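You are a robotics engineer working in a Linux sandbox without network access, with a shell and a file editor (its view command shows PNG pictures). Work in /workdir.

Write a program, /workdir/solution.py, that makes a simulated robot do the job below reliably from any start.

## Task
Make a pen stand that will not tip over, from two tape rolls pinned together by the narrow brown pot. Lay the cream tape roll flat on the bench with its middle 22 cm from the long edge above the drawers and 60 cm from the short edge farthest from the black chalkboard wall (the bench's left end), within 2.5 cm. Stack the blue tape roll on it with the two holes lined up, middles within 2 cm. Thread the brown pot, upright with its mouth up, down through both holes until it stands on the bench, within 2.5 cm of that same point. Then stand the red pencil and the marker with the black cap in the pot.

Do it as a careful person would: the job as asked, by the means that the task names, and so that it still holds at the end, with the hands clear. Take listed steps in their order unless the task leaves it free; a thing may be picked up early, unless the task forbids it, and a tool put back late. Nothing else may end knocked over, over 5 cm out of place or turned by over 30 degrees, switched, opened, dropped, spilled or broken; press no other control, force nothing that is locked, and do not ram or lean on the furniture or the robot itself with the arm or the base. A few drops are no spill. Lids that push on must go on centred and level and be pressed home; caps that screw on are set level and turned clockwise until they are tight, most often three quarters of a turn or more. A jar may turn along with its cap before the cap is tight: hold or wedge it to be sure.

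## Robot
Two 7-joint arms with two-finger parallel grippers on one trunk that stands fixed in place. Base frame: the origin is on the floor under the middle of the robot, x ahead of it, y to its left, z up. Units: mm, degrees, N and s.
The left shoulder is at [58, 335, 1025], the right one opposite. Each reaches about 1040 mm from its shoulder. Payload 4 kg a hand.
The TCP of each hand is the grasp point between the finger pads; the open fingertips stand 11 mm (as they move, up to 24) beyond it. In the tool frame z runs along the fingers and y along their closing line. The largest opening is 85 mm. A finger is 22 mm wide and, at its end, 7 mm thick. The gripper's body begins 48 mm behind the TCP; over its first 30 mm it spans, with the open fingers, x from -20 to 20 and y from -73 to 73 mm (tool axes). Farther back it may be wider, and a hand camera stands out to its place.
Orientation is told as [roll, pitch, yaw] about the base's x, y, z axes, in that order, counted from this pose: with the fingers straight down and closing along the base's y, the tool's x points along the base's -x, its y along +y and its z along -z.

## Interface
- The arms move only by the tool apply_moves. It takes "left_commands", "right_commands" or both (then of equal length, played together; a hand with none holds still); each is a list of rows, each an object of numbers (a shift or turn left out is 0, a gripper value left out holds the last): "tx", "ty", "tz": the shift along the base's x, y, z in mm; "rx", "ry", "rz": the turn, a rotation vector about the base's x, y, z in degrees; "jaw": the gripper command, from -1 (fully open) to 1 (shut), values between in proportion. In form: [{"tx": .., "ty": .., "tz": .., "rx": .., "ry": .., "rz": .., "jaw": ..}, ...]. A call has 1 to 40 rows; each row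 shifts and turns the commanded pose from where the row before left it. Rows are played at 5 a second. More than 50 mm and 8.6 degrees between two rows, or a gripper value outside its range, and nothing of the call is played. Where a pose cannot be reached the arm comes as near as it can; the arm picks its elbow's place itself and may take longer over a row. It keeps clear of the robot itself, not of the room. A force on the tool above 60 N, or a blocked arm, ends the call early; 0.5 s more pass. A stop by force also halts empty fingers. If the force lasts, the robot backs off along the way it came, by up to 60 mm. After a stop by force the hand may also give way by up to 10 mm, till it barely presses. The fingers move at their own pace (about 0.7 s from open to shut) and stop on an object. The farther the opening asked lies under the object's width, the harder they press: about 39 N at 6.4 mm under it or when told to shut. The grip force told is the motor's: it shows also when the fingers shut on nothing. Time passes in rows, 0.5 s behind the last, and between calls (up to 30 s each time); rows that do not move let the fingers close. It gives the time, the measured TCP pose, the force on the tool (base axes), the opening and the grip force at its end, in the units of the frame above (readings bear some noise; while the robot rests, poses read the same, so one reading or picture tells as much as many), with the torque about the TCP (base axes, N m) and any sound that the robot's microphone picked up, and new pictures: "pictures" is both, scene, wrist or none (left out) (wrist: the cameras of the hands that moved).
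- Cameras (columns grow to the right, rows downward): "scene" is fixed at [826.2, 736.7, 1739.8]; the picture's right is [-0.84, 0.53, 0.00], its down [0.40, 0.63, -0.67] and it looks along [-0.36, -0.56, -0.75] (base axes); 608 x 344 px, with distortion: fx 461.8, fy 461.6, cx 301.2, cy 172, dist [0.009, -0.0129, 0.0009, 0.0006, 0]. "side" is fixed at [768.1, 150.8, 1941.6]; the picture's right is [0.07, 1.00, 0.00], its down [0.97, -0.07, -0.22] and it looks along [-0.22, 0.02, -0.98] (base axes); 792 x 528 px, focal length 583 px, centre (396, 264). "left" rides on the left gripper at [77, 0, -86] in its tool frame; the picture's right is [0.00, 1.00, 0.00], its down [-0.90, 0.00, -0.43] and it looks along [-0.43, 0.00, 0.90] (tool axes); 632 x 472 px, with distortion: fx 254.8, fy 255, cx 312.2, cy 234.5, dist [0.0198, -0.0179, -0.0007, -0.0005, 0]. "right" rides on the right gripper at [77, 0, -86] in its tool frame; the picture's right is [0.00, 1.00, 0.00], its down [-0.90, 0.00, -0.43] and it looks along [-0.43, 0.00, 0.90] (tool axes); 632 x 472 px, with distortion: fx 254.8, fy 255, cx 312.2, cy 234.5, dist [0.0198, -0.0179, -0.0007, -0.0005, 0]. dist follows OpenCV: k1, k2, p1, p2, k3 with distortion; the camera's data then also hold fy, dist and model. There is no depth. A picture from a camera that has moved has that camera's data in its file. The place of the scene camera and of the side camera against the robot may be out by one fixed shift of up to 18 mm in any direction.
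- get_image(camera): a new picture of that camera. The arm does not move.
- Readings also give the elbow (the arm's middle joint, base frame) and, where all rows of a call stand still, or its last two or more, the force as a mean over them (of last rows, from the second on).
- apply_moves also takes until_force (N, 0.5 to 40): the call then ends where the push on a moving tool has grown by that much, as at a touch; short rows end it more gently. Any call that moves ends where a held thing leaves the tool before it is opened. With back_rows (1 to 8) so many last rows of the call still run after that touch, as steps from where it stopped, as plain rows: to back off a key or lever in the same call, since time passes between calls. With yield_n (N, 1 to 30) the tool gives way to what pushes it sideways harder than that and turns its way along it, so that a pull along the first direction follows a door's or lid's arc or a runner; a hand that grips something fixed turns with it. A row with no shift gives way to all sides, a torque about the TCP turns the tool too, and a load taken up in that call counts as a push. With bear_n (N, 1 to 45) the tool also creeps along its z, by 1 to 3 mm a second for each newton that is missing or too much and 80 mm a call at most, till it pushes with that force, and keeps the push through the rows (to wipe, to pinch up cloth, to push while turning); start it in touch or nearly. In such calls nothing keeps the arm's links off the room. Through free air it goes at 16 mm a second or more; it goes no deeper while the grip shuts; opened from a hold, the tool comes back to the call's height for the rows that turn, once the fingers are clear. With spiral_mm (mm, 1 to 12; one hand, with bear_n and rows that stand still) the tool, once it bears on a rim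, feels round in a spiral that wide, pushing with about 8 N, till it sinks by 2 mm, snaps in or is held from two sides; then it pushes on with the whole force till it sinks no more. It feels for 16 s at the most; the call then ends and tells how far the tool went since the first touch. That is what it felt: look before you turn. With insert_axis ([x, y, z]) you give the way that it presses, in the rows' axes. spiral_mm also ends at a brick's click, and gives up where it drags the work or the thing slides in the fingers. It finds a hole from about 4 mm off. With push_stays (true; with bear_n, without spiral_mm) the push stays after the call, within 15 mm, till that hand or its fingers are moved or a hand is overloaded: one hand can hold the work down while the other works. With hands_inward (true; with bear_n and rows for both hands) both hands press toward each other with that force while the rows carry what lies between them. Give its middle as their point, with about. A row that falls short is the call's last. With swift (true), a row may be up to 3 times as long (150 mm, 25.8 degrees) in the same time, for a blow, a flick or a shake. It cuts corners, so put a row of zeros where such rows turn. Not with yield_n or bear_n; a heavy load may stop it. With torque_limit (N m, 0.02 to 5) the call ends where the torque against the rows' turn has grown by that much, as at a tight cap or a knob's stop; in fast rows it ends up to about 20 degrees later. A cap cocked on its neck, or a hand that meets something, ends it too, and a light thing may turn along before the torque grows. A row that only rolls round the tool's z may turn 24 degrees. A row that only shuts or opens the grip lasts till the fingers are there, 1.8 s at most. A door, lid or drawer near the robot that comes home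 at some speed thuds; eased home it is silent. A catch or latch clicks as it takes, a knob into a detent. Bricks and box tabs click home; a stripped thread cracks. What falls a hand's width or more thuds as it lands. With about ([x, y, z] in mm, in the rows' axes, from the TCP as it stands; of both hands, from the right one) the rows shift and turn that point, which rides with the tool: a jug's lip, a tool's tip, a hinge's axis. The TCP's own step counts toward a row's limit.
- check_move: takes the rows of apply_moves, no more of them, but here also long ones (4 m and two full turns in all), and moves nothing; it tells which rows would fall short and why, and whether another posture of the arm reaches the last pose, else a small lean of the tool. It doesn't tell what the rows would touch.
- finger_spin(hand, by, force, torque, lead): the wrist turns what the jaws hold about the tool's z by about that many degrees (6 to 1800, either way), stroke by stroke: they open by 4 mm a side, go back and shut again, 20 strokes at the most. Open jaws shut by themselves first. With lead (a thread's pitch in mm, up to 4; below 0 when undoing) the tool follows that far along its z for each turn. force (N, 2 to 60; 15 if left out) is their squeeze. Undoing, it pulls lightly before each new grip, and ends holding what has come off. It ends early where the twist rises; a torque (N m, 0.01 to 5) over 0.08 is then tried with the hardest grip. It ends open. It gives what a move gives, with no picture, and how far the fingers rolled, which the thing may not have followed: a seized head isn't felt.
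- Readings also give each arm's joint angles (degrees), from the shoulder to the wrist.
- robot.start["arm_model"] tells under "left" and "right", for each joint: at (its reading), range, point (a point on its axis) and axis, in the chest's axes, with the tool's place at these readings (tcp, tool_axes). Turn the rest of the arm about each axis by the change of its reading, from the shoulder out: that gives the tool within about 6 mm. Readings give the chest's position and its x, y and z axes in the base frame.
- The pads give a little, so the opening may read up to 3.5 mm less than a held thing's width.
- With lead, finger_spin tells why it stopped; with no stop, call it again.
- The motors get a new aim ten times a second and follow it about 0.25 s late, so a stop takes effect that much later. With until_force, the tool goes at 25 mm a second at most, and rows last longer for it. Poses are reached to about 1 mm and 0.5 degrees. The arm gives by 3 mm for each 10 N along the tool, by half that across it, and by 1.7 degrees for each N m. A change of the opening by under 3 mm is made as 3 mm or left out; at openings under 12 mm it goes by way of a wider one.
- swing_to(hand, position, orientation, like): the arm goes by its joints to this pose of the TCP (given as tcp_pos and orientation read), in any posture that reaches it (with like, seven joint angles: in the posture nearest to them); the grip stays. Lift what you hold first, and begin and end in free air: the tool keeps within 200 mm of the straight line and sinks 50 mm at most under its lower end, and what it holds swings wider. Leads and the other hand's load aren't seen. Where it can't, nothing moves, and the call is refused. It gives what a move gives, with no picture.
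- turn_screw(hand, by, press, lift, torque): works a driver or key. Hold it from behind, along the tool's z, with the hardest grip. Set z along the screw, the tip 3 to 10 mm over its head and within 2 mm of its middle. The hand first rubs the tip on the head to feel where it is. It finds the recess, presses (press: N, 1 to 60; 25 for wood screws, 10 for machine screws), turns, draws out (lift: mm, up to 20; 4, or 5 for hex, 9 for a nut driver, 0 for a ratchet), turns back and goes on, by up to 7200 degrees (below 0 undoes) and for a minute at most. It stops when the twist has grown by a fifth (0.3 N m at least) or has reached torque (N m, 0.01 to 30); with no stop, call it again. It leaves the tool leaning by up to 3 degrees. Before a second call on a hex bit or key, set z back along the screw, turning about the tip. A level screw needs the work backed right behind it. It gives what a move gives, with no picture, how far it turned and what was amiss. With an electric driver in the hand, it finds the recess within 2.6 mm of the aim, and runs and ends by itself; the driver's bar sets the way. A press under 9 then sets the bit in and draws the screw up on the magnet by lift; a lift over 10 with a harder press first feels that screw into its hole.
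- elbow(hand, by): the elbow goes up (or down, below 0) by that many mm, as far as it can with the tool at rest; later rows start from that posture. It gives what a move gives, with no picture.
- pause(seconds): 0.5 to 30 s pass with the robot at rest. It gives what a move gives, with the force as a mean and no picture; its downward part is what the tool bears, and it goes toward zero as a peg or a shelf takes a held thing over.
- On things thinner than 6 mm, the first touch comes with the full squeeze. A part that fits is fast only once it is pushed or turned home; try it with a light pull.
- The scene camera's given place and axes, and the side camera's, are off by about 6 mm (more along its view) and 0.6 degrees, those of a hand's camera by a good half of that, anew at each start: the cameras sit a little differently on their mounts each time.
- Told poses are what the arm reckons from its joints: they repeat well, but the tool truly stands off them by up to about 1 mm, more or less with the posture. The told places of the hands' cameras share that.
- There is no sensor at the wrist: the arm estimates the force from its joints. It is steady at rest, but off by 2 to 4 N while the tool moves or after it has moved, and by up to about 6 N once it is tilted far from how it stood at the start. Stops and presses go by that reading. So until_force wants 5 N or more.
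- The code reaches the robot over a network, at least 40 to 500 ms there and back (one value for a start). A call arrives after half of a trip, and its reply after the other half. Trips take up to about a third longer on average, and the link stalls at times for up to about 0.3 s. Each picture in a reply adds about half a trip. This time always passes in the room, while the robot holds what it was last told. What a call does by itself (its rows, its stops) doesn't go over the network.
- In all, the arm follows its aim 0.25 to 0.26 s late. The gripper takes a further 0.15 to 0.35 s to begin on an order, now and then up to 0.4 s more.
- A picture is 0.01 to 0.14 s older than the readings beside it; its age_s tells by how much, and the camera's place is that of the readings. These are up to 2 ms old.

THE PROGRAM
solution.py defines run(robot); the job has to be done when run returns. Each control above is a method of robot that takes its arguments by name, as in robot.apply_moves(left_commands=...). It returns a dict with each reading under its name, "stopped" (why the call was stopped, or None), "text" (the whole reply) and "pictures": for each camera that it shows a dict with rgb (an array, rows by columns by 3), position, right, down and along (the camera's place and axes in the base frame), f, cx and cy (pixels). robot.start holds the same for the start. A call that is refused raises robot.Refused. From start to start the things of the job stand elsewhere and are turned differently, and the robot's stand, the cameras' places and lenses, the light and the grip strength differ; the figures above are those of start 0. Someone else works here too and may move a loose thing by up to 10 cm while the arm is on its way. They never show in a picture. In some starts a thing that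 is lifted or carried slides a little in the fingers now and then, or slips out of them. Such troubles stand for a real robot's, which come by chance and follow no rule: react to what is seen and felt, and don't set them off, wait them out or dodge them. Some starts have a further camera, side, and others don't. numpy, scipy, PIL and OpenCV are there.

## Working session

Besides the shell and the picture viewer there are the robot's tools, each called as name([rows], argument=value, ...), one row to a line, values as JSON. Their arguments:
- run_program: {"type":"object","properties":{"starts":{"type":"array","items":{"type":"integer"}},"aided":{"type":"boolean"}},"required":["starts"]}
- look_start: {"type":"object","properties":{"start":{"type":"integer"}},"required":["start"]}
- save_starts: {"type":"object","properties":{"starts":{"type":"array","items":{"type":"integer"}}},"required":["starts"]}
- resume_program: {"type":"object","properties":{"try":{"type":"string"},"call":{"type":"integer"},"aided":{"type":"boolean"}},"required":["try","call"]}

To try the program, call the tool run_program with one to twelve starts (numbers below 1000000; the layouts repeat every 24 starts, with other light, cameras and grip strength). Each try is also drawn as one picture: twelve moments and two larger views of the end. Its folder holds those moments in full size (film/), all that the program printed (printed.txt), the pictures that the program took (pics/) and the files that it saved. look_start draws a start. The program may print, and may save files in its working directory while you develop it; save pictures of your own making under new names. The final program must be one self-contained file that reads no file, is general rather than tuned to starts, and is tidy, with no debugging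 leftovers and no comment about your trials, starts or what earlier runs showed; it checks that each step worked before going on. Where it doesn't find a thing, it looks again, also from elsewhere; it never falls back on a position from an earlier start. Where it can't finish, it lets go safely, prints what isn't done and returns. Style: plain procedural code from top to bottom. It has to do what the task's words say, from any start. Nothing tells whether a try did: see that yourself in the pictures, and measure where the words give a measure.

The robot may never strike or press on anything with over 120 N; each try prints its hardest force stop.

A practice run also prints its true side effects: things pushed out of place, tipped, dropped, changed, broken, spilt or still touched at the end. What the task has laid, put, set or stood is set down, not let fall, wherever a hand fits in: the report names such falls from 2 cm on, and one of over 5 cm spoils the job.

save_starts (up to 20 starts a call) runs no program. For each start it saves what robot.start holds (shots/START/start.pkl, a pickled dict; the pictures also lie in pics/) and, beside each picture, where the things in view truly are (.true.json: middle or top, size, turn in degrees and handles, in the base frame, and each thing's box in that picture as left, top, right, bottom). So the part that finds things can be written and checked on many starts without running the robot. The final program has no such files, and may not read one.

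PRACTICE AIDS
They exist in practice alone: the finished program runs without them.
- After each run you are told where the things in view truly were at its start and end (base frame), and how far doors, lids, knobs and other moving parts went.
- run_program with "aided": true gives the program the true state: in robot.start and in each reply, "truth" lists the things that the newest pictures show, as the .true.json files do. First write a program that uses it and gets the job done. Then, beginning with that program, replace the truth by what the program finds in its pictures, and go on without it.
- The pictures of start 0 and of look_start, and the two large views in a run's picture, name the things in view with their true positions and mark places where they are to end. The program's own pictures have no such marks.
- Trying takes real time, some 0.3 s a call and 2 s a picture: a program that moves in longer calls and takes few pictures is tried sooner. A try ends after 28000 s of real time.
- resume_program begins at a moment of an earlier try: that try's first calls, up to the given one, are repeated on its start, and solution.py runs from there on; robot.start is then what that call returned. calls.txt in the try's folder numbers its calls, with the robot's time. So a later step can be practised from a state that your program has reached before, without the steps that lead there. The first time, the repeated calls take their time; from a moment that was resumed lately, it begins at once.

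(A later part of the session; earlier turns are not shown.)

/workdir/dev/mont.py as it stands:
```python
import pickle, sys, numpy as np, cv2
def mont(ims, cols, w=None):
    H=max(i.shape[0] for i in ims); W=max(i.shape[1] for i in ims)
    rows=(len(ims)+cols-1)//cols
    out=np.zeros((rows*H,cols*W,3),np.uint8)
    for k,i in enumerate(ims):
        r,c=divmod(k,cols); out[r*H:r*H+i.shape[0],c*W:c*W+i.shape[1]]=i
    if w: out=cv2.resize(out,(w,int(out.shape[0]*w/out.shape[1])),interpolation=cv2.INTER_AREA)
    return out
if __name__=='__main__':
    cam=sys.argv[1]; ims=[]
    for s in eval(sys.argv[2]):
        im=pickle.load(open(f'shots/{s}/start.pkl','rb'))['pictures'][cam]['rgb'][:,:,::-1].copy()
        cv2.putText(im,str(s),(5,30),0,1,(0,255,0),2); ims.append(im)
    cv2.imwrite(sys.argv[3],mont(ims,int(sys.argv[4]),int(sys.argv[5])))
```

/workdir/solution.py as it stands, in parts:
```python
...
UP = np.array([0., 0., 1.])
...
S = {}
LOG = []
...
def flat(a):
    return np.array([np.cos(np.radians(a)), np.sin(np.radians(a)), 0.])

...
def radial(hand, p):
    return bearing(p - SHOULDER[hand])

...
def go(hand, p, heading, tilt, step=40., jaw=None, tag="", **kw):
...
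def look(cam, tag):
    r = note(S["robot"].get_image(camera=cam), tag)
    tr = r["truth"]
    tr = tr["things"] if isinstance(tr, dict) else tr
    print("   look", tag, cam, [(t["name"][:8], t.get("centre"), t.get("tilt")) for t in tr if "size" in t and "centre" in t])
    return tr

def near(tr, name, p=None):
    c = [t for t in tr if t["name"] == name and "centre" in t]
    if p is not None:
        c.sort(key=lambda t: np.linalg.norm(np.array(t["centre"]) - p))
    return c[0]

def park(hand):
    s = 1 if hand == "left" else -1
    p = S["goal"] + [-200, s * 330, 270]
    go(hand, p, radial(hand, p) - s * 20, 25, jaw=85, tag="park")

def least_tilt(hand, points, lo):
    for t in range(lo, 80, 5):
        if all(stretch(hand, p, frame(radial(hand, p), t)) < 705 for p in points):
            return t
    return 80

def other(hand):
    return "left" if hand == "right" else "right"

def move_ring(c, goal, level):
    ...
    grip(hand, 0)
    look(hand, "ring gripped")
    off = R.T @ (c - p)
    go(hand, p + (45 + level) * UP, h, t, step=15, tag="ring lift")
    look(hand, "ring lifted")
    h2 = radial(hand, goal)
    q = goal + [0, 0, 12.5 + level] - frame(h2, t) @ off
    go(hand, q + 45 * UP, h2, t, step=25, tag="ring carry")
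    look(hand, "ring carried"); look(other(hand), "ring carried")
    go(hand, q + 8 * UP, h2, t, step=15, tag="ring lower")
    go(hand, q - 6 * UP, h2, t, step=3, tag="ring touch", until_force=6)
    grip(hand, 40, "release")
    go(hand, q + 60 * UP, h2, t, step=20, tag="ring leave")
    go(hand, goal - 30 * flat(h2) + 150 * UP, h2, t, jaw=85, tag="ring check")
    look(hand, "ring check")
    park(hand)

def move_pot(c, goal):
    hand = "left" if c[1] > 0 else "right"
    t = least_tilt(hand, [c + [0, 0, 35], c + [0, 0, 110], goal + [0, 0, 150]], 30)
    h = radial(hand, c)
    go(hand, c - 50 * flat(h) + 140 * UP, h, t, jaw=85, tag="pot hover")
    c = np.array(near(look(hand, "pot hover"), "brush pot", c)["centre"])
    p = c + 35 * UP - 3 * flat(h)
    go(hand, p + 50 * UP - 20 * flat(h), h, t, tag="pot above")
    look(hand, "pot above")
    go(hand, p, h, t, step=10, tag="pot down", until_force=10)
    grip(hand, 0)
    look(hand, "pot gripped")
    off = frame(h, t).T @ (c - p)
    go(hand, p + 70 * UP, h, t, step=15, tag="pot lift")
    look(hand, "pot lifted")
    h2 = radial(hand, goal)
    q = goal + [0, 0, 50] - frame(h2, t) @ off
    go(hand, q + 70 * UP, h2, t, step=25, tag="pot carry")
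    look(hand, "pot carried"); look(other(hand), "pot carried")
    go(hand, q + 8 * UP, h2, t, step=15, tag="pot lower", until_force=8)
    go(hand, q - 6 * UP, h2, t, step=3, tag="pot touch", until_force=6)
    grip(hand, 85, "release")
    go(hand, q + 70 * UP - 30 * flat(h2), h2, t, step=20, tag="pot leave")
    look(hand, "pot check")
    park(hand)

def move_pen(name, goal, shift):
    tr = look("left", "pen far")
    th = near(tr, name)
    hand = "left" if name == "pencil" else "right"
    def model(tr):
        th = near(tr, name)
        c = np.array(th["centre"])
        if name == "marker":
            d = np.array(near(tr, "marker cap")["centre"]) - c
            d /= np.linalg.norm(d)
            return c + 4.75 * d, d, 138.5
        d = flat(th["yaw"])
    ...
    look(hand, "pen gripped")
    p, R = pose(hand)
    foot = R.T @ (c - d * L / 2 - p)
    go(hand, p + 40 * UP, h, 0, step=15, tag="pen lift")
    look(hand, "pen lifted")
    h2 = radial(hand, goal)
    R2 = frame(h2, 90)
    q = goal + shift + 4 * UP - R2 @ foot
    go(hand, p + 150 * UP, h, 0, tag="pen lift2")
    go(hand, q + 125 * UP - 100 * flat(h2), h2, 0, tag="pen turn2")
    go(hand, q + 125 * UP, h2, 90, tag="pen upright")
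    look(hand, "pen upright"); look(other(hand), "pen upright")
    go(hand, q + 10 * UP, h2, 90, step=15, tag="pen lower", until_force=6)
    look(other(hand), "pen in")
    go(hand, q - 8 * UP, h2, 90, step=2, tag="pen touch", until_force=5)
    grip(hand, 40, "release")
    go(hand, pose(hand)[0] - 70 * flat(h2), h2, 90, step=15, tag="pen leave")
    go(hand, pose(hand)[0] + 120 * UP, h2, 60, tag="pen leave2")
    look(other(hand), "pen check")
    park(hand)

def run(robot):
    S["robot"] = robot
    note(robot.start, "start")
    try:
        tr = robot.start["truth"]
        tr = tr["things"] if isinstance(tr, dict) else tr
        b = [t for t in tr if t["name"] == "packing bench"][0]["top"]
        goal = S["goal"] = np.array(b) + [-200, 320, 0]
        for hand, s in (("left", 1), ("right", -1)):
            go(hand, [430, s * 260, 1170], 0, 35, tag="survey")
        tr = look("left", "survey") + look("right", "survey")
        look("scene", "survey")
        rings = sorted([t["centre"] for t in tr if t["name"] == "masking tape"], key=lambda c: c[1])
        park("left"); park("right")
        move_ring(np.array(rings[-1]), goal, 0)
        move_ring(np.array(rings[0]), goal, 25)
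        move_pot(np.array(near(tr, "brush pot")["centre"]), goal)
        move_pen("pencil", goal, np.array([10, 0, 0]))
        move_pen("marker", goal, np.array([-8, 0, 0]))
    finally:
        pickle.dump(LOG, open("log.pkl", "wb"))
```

View /workdir/runs/004_start0/film.png

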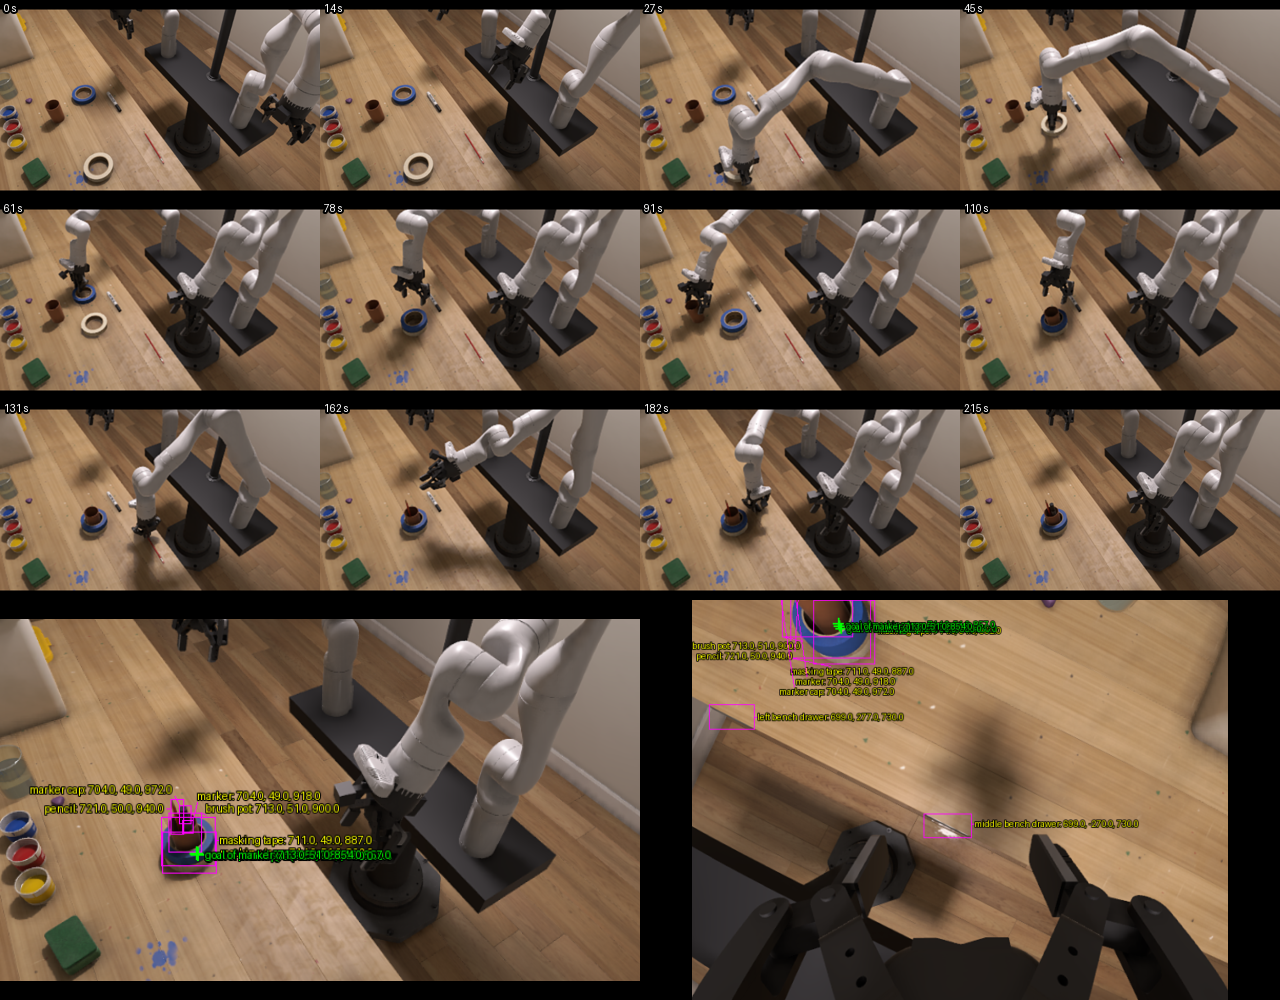

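```bash
cd /workdir; grep -v look runs/004_start0/printed.txt | sed 's/stopped in row \([0-9]*\).*/STOP \1/' | cut -c1-150; cat > dev/logmont.py <<'E'
import pickle, sys, cv2
sys.path.insert(0,'/workdir/dev')
from mont import mont
L=pickle.load(open(sys.argv[1]+'/log.pkl','rb'))
ims=[]
for k,(tag,r) in enumerate(L):
    if tag=='start': continue
    for c,p in r.get('pictures',{}).items():
        im=p['rgb'][:,:,::-1].copy(); cv2.putText(im,f'{len(ims)} {tag} {c}',(5,25),0,0.8,(0,255,0),2); ims.append(im)
sel=eval(sys.argv[2])
cv2.imwrite(sys.argv[3],mont([ims[i] for i in sel if i<len(ims)],int(sys.argv[4]),int(sys.argv[5])))
print(len(ims))
E
python3 dev/logmont.py runs/004_start0 "[0,1,3,4,5,7,8,9,10,12,14,15,17,18,19,21,22,23,25,27]" dev/m1.png 5 2000
```

```text
survey left t 5.9 err [0.  0.1 1.8] ang 0.1 F [2.0, -0.6, -2.2] w 85.2 0.1 J [17.4, -15.1, -1.5, 106.1, 12.6, 56.1, -23.0] None
survey right t 11.9 err [ 1.1 -0.3 -1.7] ang 0.3 F [1.6, 0.2, -0.1] w 85.2 0.0 J [-42.3, -21.1, -37.0, 105.8, -17.5, 56.7, 8.2] None
park left t 16.1 err [-0.3  0.7 -0.4] ang 0.3 F [1.2, -1.1, 0.0] w 85.2 0.0 J [13.8, 2.8, 30.3, 95.8, -16.0, 60.7, 36.1] None
park right t 17.9 err [ 0.5 -0.5  0.2] ang 0.3 F [0.5, -0.4, -0.9] w 85.2 0.0 J [-36.4, 5.3, -38.1, 93.8, -8.3, 59.5, 28.5] None
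ring hover left t 20.6 err [ 0.3 -0.  -0.2] ang 0.4 F [2.3, 0.1, 0.4] w 85.2 0.1 J [14.4, 51.7, 27.8, 38.7, -23.1, 83.2, 8.9] None
ring above left t 23.6 err [-0.8 -0.6  0.9] ang 0.4 F [1.5, 1.0, 0.1] w 46.4 0.1 J [9.1, 58.1, 25.9, 37.2, -24.4, 78.0, 13.2] None
ring down left t 27.1 err [ 0.4  0.2 -1.3] ang 0.3 F [1.6, -0.4, 0.3] w 46.4 0.1 J [10.0, 59.6, 25.2, 42.9, -24.3, 70.9, 14.5] None
grip left t 29.6 F [1.8, 0.5, 0.3] w 18.4 38.7 None
ring lift left t 32.1 err [-0.6  1.1 -1.2] ang 0.3 F [1.8, -0.1, -1.3] w 18.4 38.9 J [9.7, 58.5, 27.9, 37.1, -25.8, 78.3, 13.2] None
ring carry left t 35.5 err [-0.  -0.9  0.1] ang 0.2 F [0.8, 0.1, -1.6] w 18.4 38.8 J [26.8, 55.3, 23.6, 43.0, -21.4, 74.6, 13.0] None
ring lower left t 38.7 err [-0.  -0.1  0.2] ang 0.5 F [0.2, -1.0, -0.7] w 18.4 39.1 J [27.5, 56.6, 24.7, 47.6, -23.7, 69.4, 15.5] None
ring touch left t 40.9 err [0.7 0.2 5.2] ang 0.2 F [0.6, -0.1, 1.7] w 18.4 38.6 J [27.6, 57.1, 24.6, 48.2, -23.7, 68.2, 15.1] STOP 5
release left t 42.9 F [0.5, -0.1, 1.2] w 40.4 0.0 None
ring leave left t 44.7 err [-0.7  0.7 -0.1] ang 0.2 F [1.6, 0.1, -0.5] w 40.4 0.1 J [26.7, 55.0, 24.8, 41.0, -22.3, 77.3, 13.0] None
ring check left t 46.7 err [ 0.5 -0.8 -0.2] ang 0.3 F [1.6, 0.4, -0.1] w 85.2 0.1 J [31.6, 48.6, 25.1, 43.1, -20.2, 81.3, 9.2] None
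park left t 51.1 err [ 0.3 -0.3 -0.1] ang 0.4 F [1.5, -0.4, 0.0] w 85.2 0.1 J [17.3, 2.7, 33.8, 96.0, -16.0, 60.5, 35.9] None
ring hover right t 53.2 err [ 0.3  0.8 -0.3] ang 0.3 F [-0.4, 1.0, 0.5] w 85.2 0.0 J [2.1, 38.1, -27.4, 68.4, 20.0, 62.8, -12.6] None
ring above right t 55.5 err [0.  0.  1.3] ang 0.4 F [0.8, 0.2, -0.3] w 46.4 0.0 J [-1.2, 44.6, -25.9, 68.7, 21.4, 55.8, -8.2] None
ring down right t 59.1 err [-0.5 -0.8 -1.5] ang 0.3 F [0.0, 0.6, -0.5] w 46.4 0.0 J [-0.6, 47.2, -24.0, 72.7, 22.6, 49.2, -10.1] None
grip right t 61.4 F [1.1, 0.4, -1.2] w 19.2 39.1 None
ring lift right t 64.0 err [-0.7  0.4 -0.3] ang 0.2 F [-0.9, -0.7, -2.0] w 19.2 38.8 J [-1.4, 43.7, -27.1, 66.1, 21.4, 59.7, -8.5] None
ring carry right t 67.4 err [ 0.4 -0.6  0.3] ang 0.5 F [-0.4, 0.0, -0.4] w 19.2 39.1 J [19.9, 60.1, -26.3, 30.7, 23.0, 76.6, -2.4] None
ring lower right t 70.4 err [ 0.8 -0.6  0.3] ang 0.4 F [-0.7, 0.8, -0.5] w 19.2 38.6 J [19.3, 60.6, -25.6, 36.6, 23.3, 70.5, -3.8] None
ring touch right t 72.5 err [-0.3  0.5  4.4] ang 0.2 F [0.5, 0.6, 4.3] w 19.2 38.7 J [19.4, 61.1, -25.3, 37.3, 23.4, 69.6, -4.1] None
release right t 74.7 F [0.0, 0.7, 0.2] w 40.4 0.0 None
ring leave right t 76.6 err [-1.   0.4 -5.2] ang 0.4 F [-0.5, 0.2, 0.0] w 40.4 0.0 J [20.9, 60.5, -25.3, 27.5, 22.1, 79.5, -1.8] None
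ring check right t 78.5 err [ 0.3 -0.6  0.3] ang 0.2 F [0.1, -0.9, -0.5] w 84.8 0.0 J [23.2, 53.6, -25.1, 35.2, 21.7, 78.7, -7.0] None
park right t 82.4 err [ 0.6 -0.1  0.6] ang 0.2 F [0.3, 0.8, -0.1] w 84.8 0.2 J [-31.8, 5.2, -32.9, 93.5, -9.2, 60.2, 29.5] None
pot hover right t 85.1 err [0.5 1.5 0.4] ang 0.3 F [1.5, 0.0, 0.1] w 85.2 0.0 J [10.3, 44.1, -19.2, 54.3, 19.2, 49.0, -10.1] None
pot above right t 87.2 err [ 0.1 -0.7 -0.6] ang 0.4 F [1.7, 0.6, 1.3] w 85.2 0.1 J [9.8, 50.0, -20.3, 53.5, 21.6, 44.0, -10.5] None
pot down right t 91.0 err [-1.1  0.5 -0.1] ang 0.5 F [0.6, -0.3, -0.3] w 84.8 0.0 J [11.5, 55.0, -18.1, 51.9, 22.7, 40.5, -11.8] None
grip right t 93.2 F [0.2, -0.8, -0.5] w 59.2 38.8 None
pot lift right t 95.9 err [ 0.1  0.6 -0.3] ang 0.4 F [1.7, 0.4, -2.7] w 59.2 38.2 J [11.5, 53.2, -20.1, 42.7, 20.4, 51.5, -7.9] None
pot carry right t 99.3 err [ 0.1 -0.4  0. ] ang 0.3 F [1.0, 0.6, -3.4] w 59.2 39.0 J [20.0, 42.0, -20.6, 65.5, 22.1, 40.2, -13.6] None
pot lower right t 104.2 err [-0.1  0.5 -0.2] ang 0.2 F [0.6, -0.4, -2.3] w 59.2 38.6 J [20.4, 45.2, -19.1, 71.1, 25.6, 31.9, -17.4] None
pot touch right t 106.5 err [0.4 0.1 6. ] ang 0.4 F [0.5, 0.1, -1.2] w 59.2 37.9 J [20.3, 45.6, -18.9, 72.0, 25.8, 30.4, -17.1] STOP 5
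release right t 108.0 F [0.4, 0.2, 0.2] w 85.2 0.1 None
pot leave right t 109.8 err [-0.8 -0.4 -0.9] ang 0.3 F [1.5, 0.1, -0.8] w 85.2 0.1 J [18.4, 38.1, -21.6, 73.0, 23.0, 37.3, -15.5] None
park right t 113.6 err [-0.7  0.   0.7] ang 0.3 F [-0.1, 1.0, -0.1] w 85.2 0.0 J [-29.9, 4.5, -30.4, 94.2, -10.3, 59.7, 30.8] None
pen hover left t 116.7 err [-0.7  1.7  0.9] ang 0.2 F [0.0, -0.3, -0.9] w 85.2 0.0 J [28.0, 8.9, 27.0, 105.4, -7.6, 46.8, 8.4] None
pen turn left t 120.7 err [-0.  -0.5  0.5] ang 0.1 F [0.2, 0.0, -0.6] w 85.2 0.0 J [18.6, 27.4, 9.9, 78.3, -4.6, 74.7, 84.5] None
pen above left t 122.8 err [-0.1  0.3 -0.2] ang 0.3 F [1.5, 0.2, 0.3] w 36.4 0.0 J [18.8, 32.1, 10.2, 88.4, -6.4, 59.9, 86.0] None
pen down left t 125.6 err [-0.2  0.1 -0.2] ang 0.2 F [0.8, -0.1, -0.7] w 36.4 0.1 J [18.5, 34.7, 9.6, 90.5, -6.5, 55.5, 86.0] None
pen touch left t 128.0 err [-0.2  0.1  4.9] ang 0.2 F [0.5, -1.1, 0.2] w 36.4 0.0 J [18.3, 35.3, 9.3, 91.1, -6.6, 54.2, 86.1] STOP 7
pen back left t 129.2 err [ 0.1  0.1 -0.2] ang 0.2 F [1.0, -0.7, -0.5] w 36.4 0.0 J [18.3, 35.2, 9.3, 91.0, -6.5, 54.5, 86.0] None
grip left t 130.9 F [1.1, -0.6, -0.6] w 7.6 38.6 None
pen lift left t 133.3 err [ 0.3 -0.1  0.2] ang 0.4 F [0.9, -0.2, -0.9] w 7.6 38.6 J [18.2, 32.1, 9.2, 87.9, -5.6, 60.3, 85.7] None
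pen lift2 left t 136.2 err [-0.4 -1.1 -0.5] ang 0.3 F [0.9, 0.0, -0.3] w 6.8 38.7 J [18.0, 26.4, 8.9, 76.2, -4.0, 77.4, 83.8] None
pen turn2 left t 139.4 err [-0.5  0.6 -0.9] ang 0.3 F [1.3, 0.2, -0.7] w 6.8 38.3 J [26.6, 46.8, 21.5, 20.8, -17.2, 113.5, 4.8] None
pen upright left t 143.7 err [ 0.6 -0.5  1.6] ang 0.3 F [3.0, -0.5, -2.8] w 6.4 38.1 J [4.5, 33.3, -25.1, 114.9, -3.0, -56.5, 15.2] None
pen lower left t 151.4 err [ 0.1  1.2 -0.2] ang 0.3 F [4.2, -1.2, -2.8] w 6.4 38.0 J [6.8, 49.4, -21.5, 117.7, 2.6, -74.3, 15.6] None
pen touch left t 154.7 err [-0.6 -0.4  8. ] ang 0.3 F [4.1, -1.3, -2.0] w 6.4 38.0 J [7.2, 50.9, -21.2, 117.6, 2.8, -75.7, 15.7] STOP 9
release left t 156.5 F [4.4, -1.8, -2.7] w 40.0 0.1 None
pen leave left t 158.4 err [0.1 0.3 0.6] ang 0.4 F [3.8, -1.2, -2.9] w 40.0 0.2 J [6.2, 49.1, -21.0, 130.7, 3.3, -86.8, 15.7] None
pen leave2 left t 161.8 err [ 0.3 -0.3 -2.2] ang 0.4 F [4.1, -1.2, -1.2] w 40.0 0.0 J [18.5, 12.5, -4.8, 108.5, -27.4, -1.1, 28.5] None
park left t 165.8 err [ 0.3 -0.5  1.9] ang 0.1 F [1.6, -1.2, -0.6] w 85.2 0.0 J [3.9, 2.8, 19.4, 95.1, -14.9, 60.8, 34.5] None
pen hover right t 168.9 err [1.1 0.1 0.1] ang 0.2 F [0.8, -0.1, 0.2] w 85.2 0.0 J [10.4, 26.4, -29.6, 82.8, 17.8, 54.8, -13.2] None
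pen turn right t 172.3 err [-0.3  0.  -0.9] ang 0.2 F [0.2, 0.9, 0.5] w 85.2 0.1 J [23.0, 52.6, -38.2, 38.7, 29.7, 94.7, 44.3] None
pen above right t 174.4 err [-0.2 -0.1  0.5] ang 0.3 F [1.2, 0.3, 0.2] w 36.4 0.1 J [20.3, 54.8, -37.0, 51.9, 29.9, 80.8, 40.7] None
pen down right t 177.4 err [ 0.3 -0.2  0.1] ang 0.2 F [-0.5, 1.6, 0.7] w 36.4 0.1 J [20.0, 56.5, -36.4, 54.7, 30.5, 76.7, 40.3] None
pen touch right t 180.3 err [0.2 0.4 4.9] ang 0.2 F [-0.9, 1.4, 0.8] w 36.4 0.0 J [20.0, 57.0, -36.1, 55.4, 30.6, 75.5, 40.1] STOP 8
pen back right t 181.5 err [ 0.1 -0.3 -0.4] ang 0.5 F [-0.8, 1.1, 0.1] w 36.4 0.0 J [20.4, 57.1, -35.9, 54.5, 30.5, 76.6, 39.9] None
grip right t 183.3 F [-0.6, 0.4, 0.4] w 15.6 39.0 None
pen lift right t 185.5 err [-0.4 -0.6 -0.7] ang 0.3 F [-0.4, 0.5, 0.0] w 15.6 38.6 J [20.7, 54.6, -36.3, 51.8, 29.4, 80.7, 41.0] None
pen lift2 right t 187.7 err [-0.5  0.2 -0.5] ang 0.4 F [-0.2, 0.4, -1.1] w 15.6 38.3 J [24.7, 52.6, -35.8, 33.4, 27.7, 98.9, 46.4] None
pen turn2 right t 190.5 err [-2.6  3.3 -8.7] ang 6.8 F [0.1, 1.4, -1.1] w 15.6 39.2 J [30.4, 56.7, -11.1, 6.1, 10.7, 117.4, 5.7] None
pen upright right t 194.8 err [-0.4 -1.3  0.9] ang 0.0 F [2.8, 0.2, 1.3] w 15.6 38.8 J [29.8, 35.8, -0.7, 110.8, 0.1, -56.4, 0.3] None
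pen lower right t 201.7 err [ 1.   0.5 -0.3] ang 0.3 F [2.9, 1.4, 2.6] w 15.6 39.0 J [29.8, 51.6, -0.9, 111.4, 0.2, -73.2, 0.3] None
pen touch right t 205.3 err [-0.   0.3  7.6] ang 0.3 F [2.6, 0.2, 3.4] w 15.6 39.3 J [30.0, 53.1, -0.8, 111.4, 0.1, -74.9, 0.7] STOP 9
release right t 206.8 F [2.8, 0.5, 1.9] w 40.4 0.0 None
pen leave right t 208.8 err [-0.4  0.   0.1] ang 0.3 F [4.0, 2.2, 0.6] w 40.4 0.0 J [29.5, 51.0, -1.3, 124.7, 0.2, -85.7, 0.6] None
pen leave2 right t 211.4 err [ 0.2 -0.2  0.5] ang 0.1 F [2.3, -0.5, 1.1] w 40.4 0.1 J [30.5, 18.0, -0.1, 105.6, -2.5, -3.7, 2.5] None
park right t 214.8 err [-0.7  1.  -0.2] ang 0.3 F [1.2, 1.6, 0.7] w 84.8 0.1 J [-15.6, 3.6, -14.7, 94.8, -12.5, 59.7, 32.2] None
42
```

View /workdir/dev/m1.png

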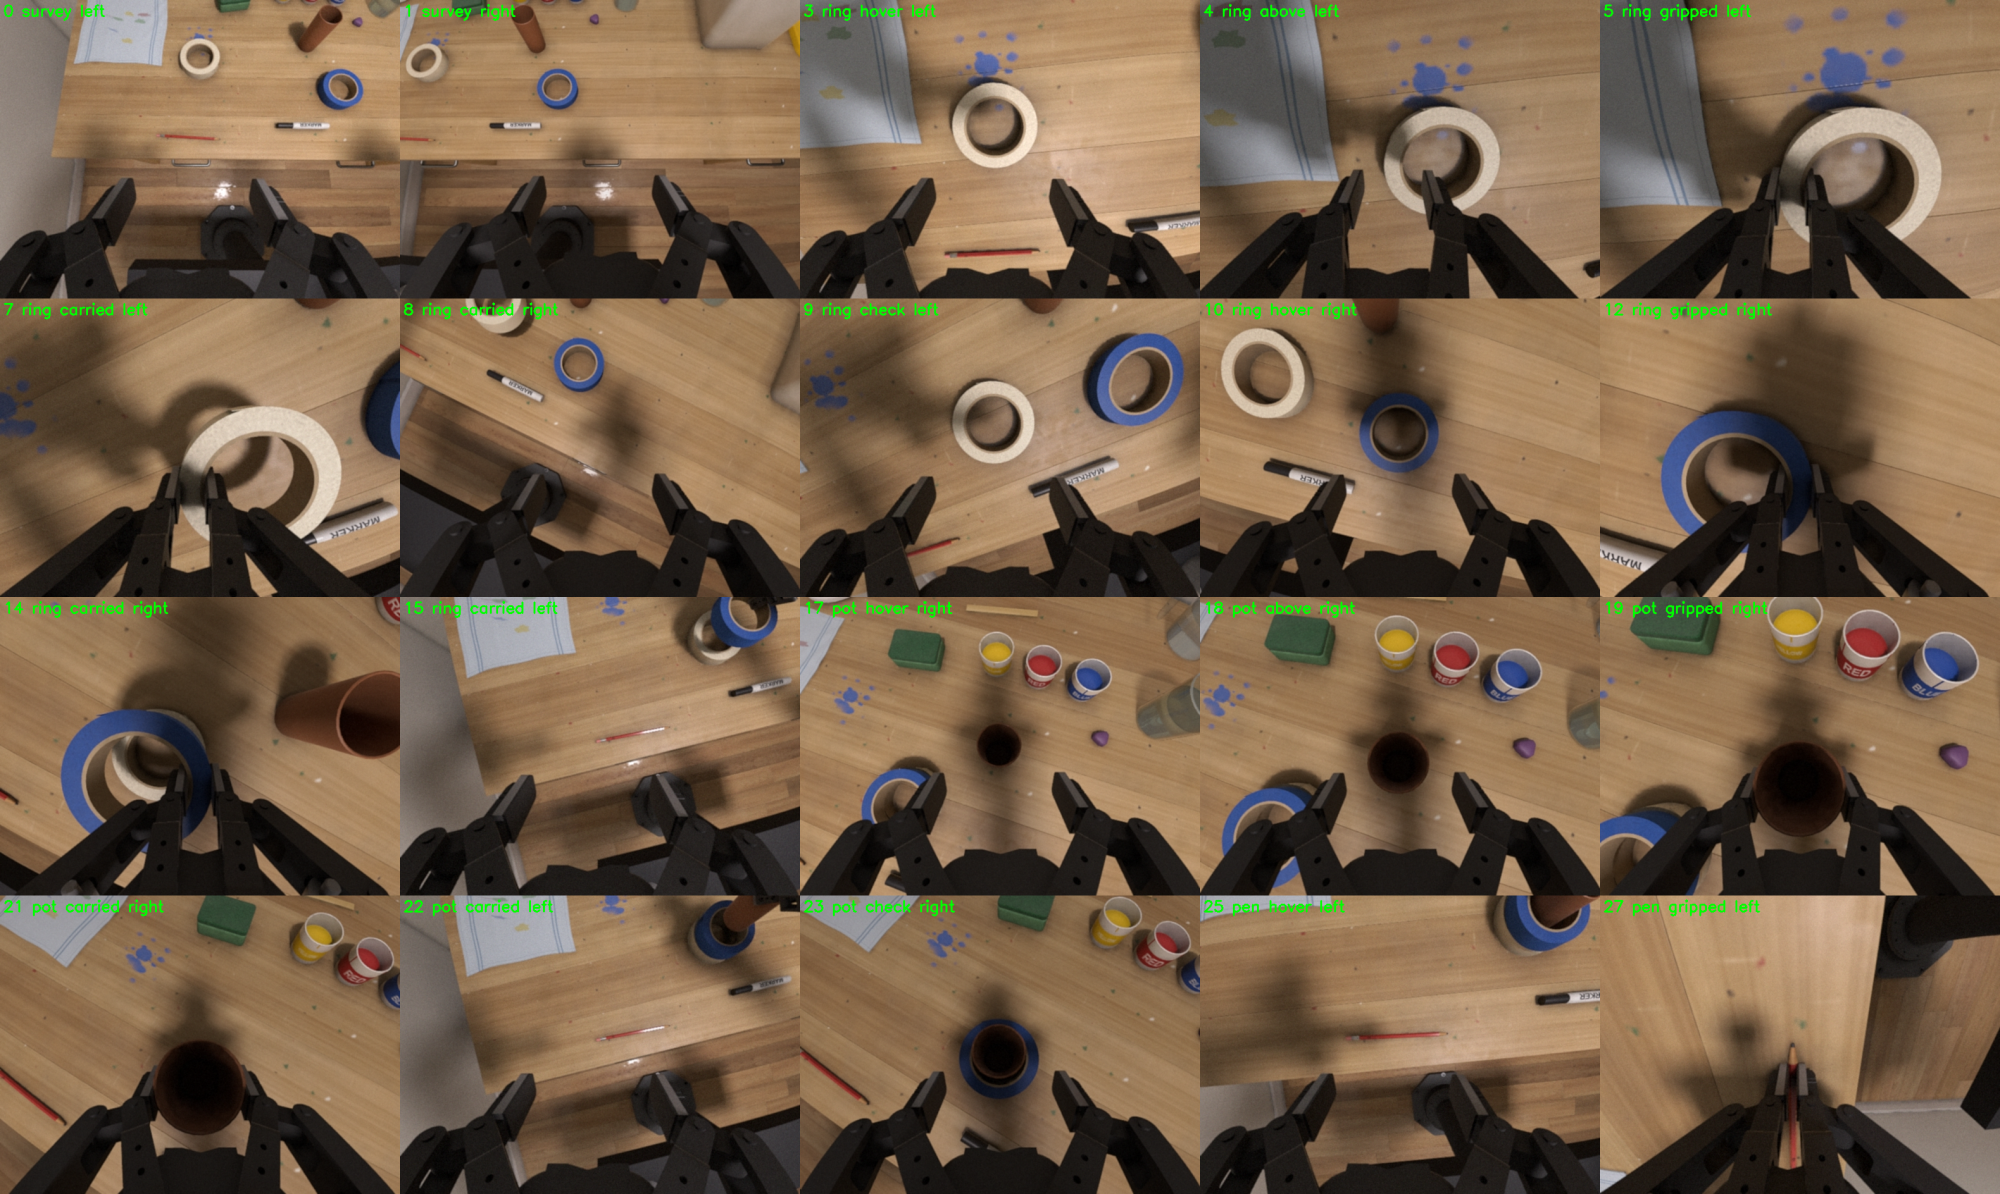

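```bash
cd /workdir; python3 - <<'E'
s=open('/workdir/solution.py').read()
s=s.replace('''def least_tilt''','''def watch(hand):
    s = 1 if hand == "left" else -1
    h = radial(other(hand), S["goal"]) - s * 90
    go(hand, S["goal"] - 200 * flat(h) + 215 * UP, h, 80, tag="watch")

def least_tilt''')
s=s.replace('''    look(hand, "pot carried"); look(other(hand), "pot carried")
''','''    watch(other(hand))
    look(hand, "pot carried"); look(other(hand), "pot carried")
''')
s=s.replace('''    look(hand, "pot check")
    park(hand)''','''    look(hand, "pot check")
    park(hand); look(other(hand), "pot check"); park(other(hand))''')
s=s.replace('''    go(hand, p + 150 * UP, h, 0, tag="pen lift2")
    go(hand, q + 125 * UP - 100 * flat(h2), h2, 0, tag="pen turn2")
    go(hand, q + 125 * UP, h2, 90, tag="pen upright")
''','''    go(hand, p + 150 * UP, h, 0, tag="pen lift2")
    go(hand, p + 200 * UP, radial(hand, p), 30, tag="pen turn2")
    go(hand, q + 125 * UP, h2, 90, tag="pen upright")
    watch(other(hand))
''')
s=s.replace('''    look(other(hand), "pen check")
    park(hand)''','''    look(other(hand), "pen check")
    park(hand); park(other(hand))''')
s=s.replace('''    tr = look("left", "pen far")
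    th = near(tr, name)
''','''    tr = look("scene", "pen far") + look("left", "pen far")
    th = near(tr, name)
''')
s=s.replace('''    look(hand, "ring carried"); look(other(hand), "ring carried")''','''    look(hand, "ring carried")''')
s=s.replace('''    print("   look", tag, cam, [(t["name"][:8], t.get("centre"), t.get("tilt")) for t in tr if "size" in t and "centre" in t])''','''    print("   look", tag, cam, [(t["name"][:8], t.get("centre"), t.get("tilt")) for t in tr if t["name"] in ("masking tape", "brush pot", "pencil", "marker") and "centre" in t])''')
s=s.replace('''[430, s * 260, 1170], 0, 35''','''[470, s * 260, 1190], 0, 45''')
s=s.replace('''        pickle.dump(LOG, open("log.pkl", "wb"))''','''        pickle.dump(LOG, open("log.pkl", "wb"))
        print(("." * 100 + "\\n") * 0)''')
open('/workdir/solution.py','w').write(s)
E
cp solution.py dev/aided1.py
```

```text
(no output)
```

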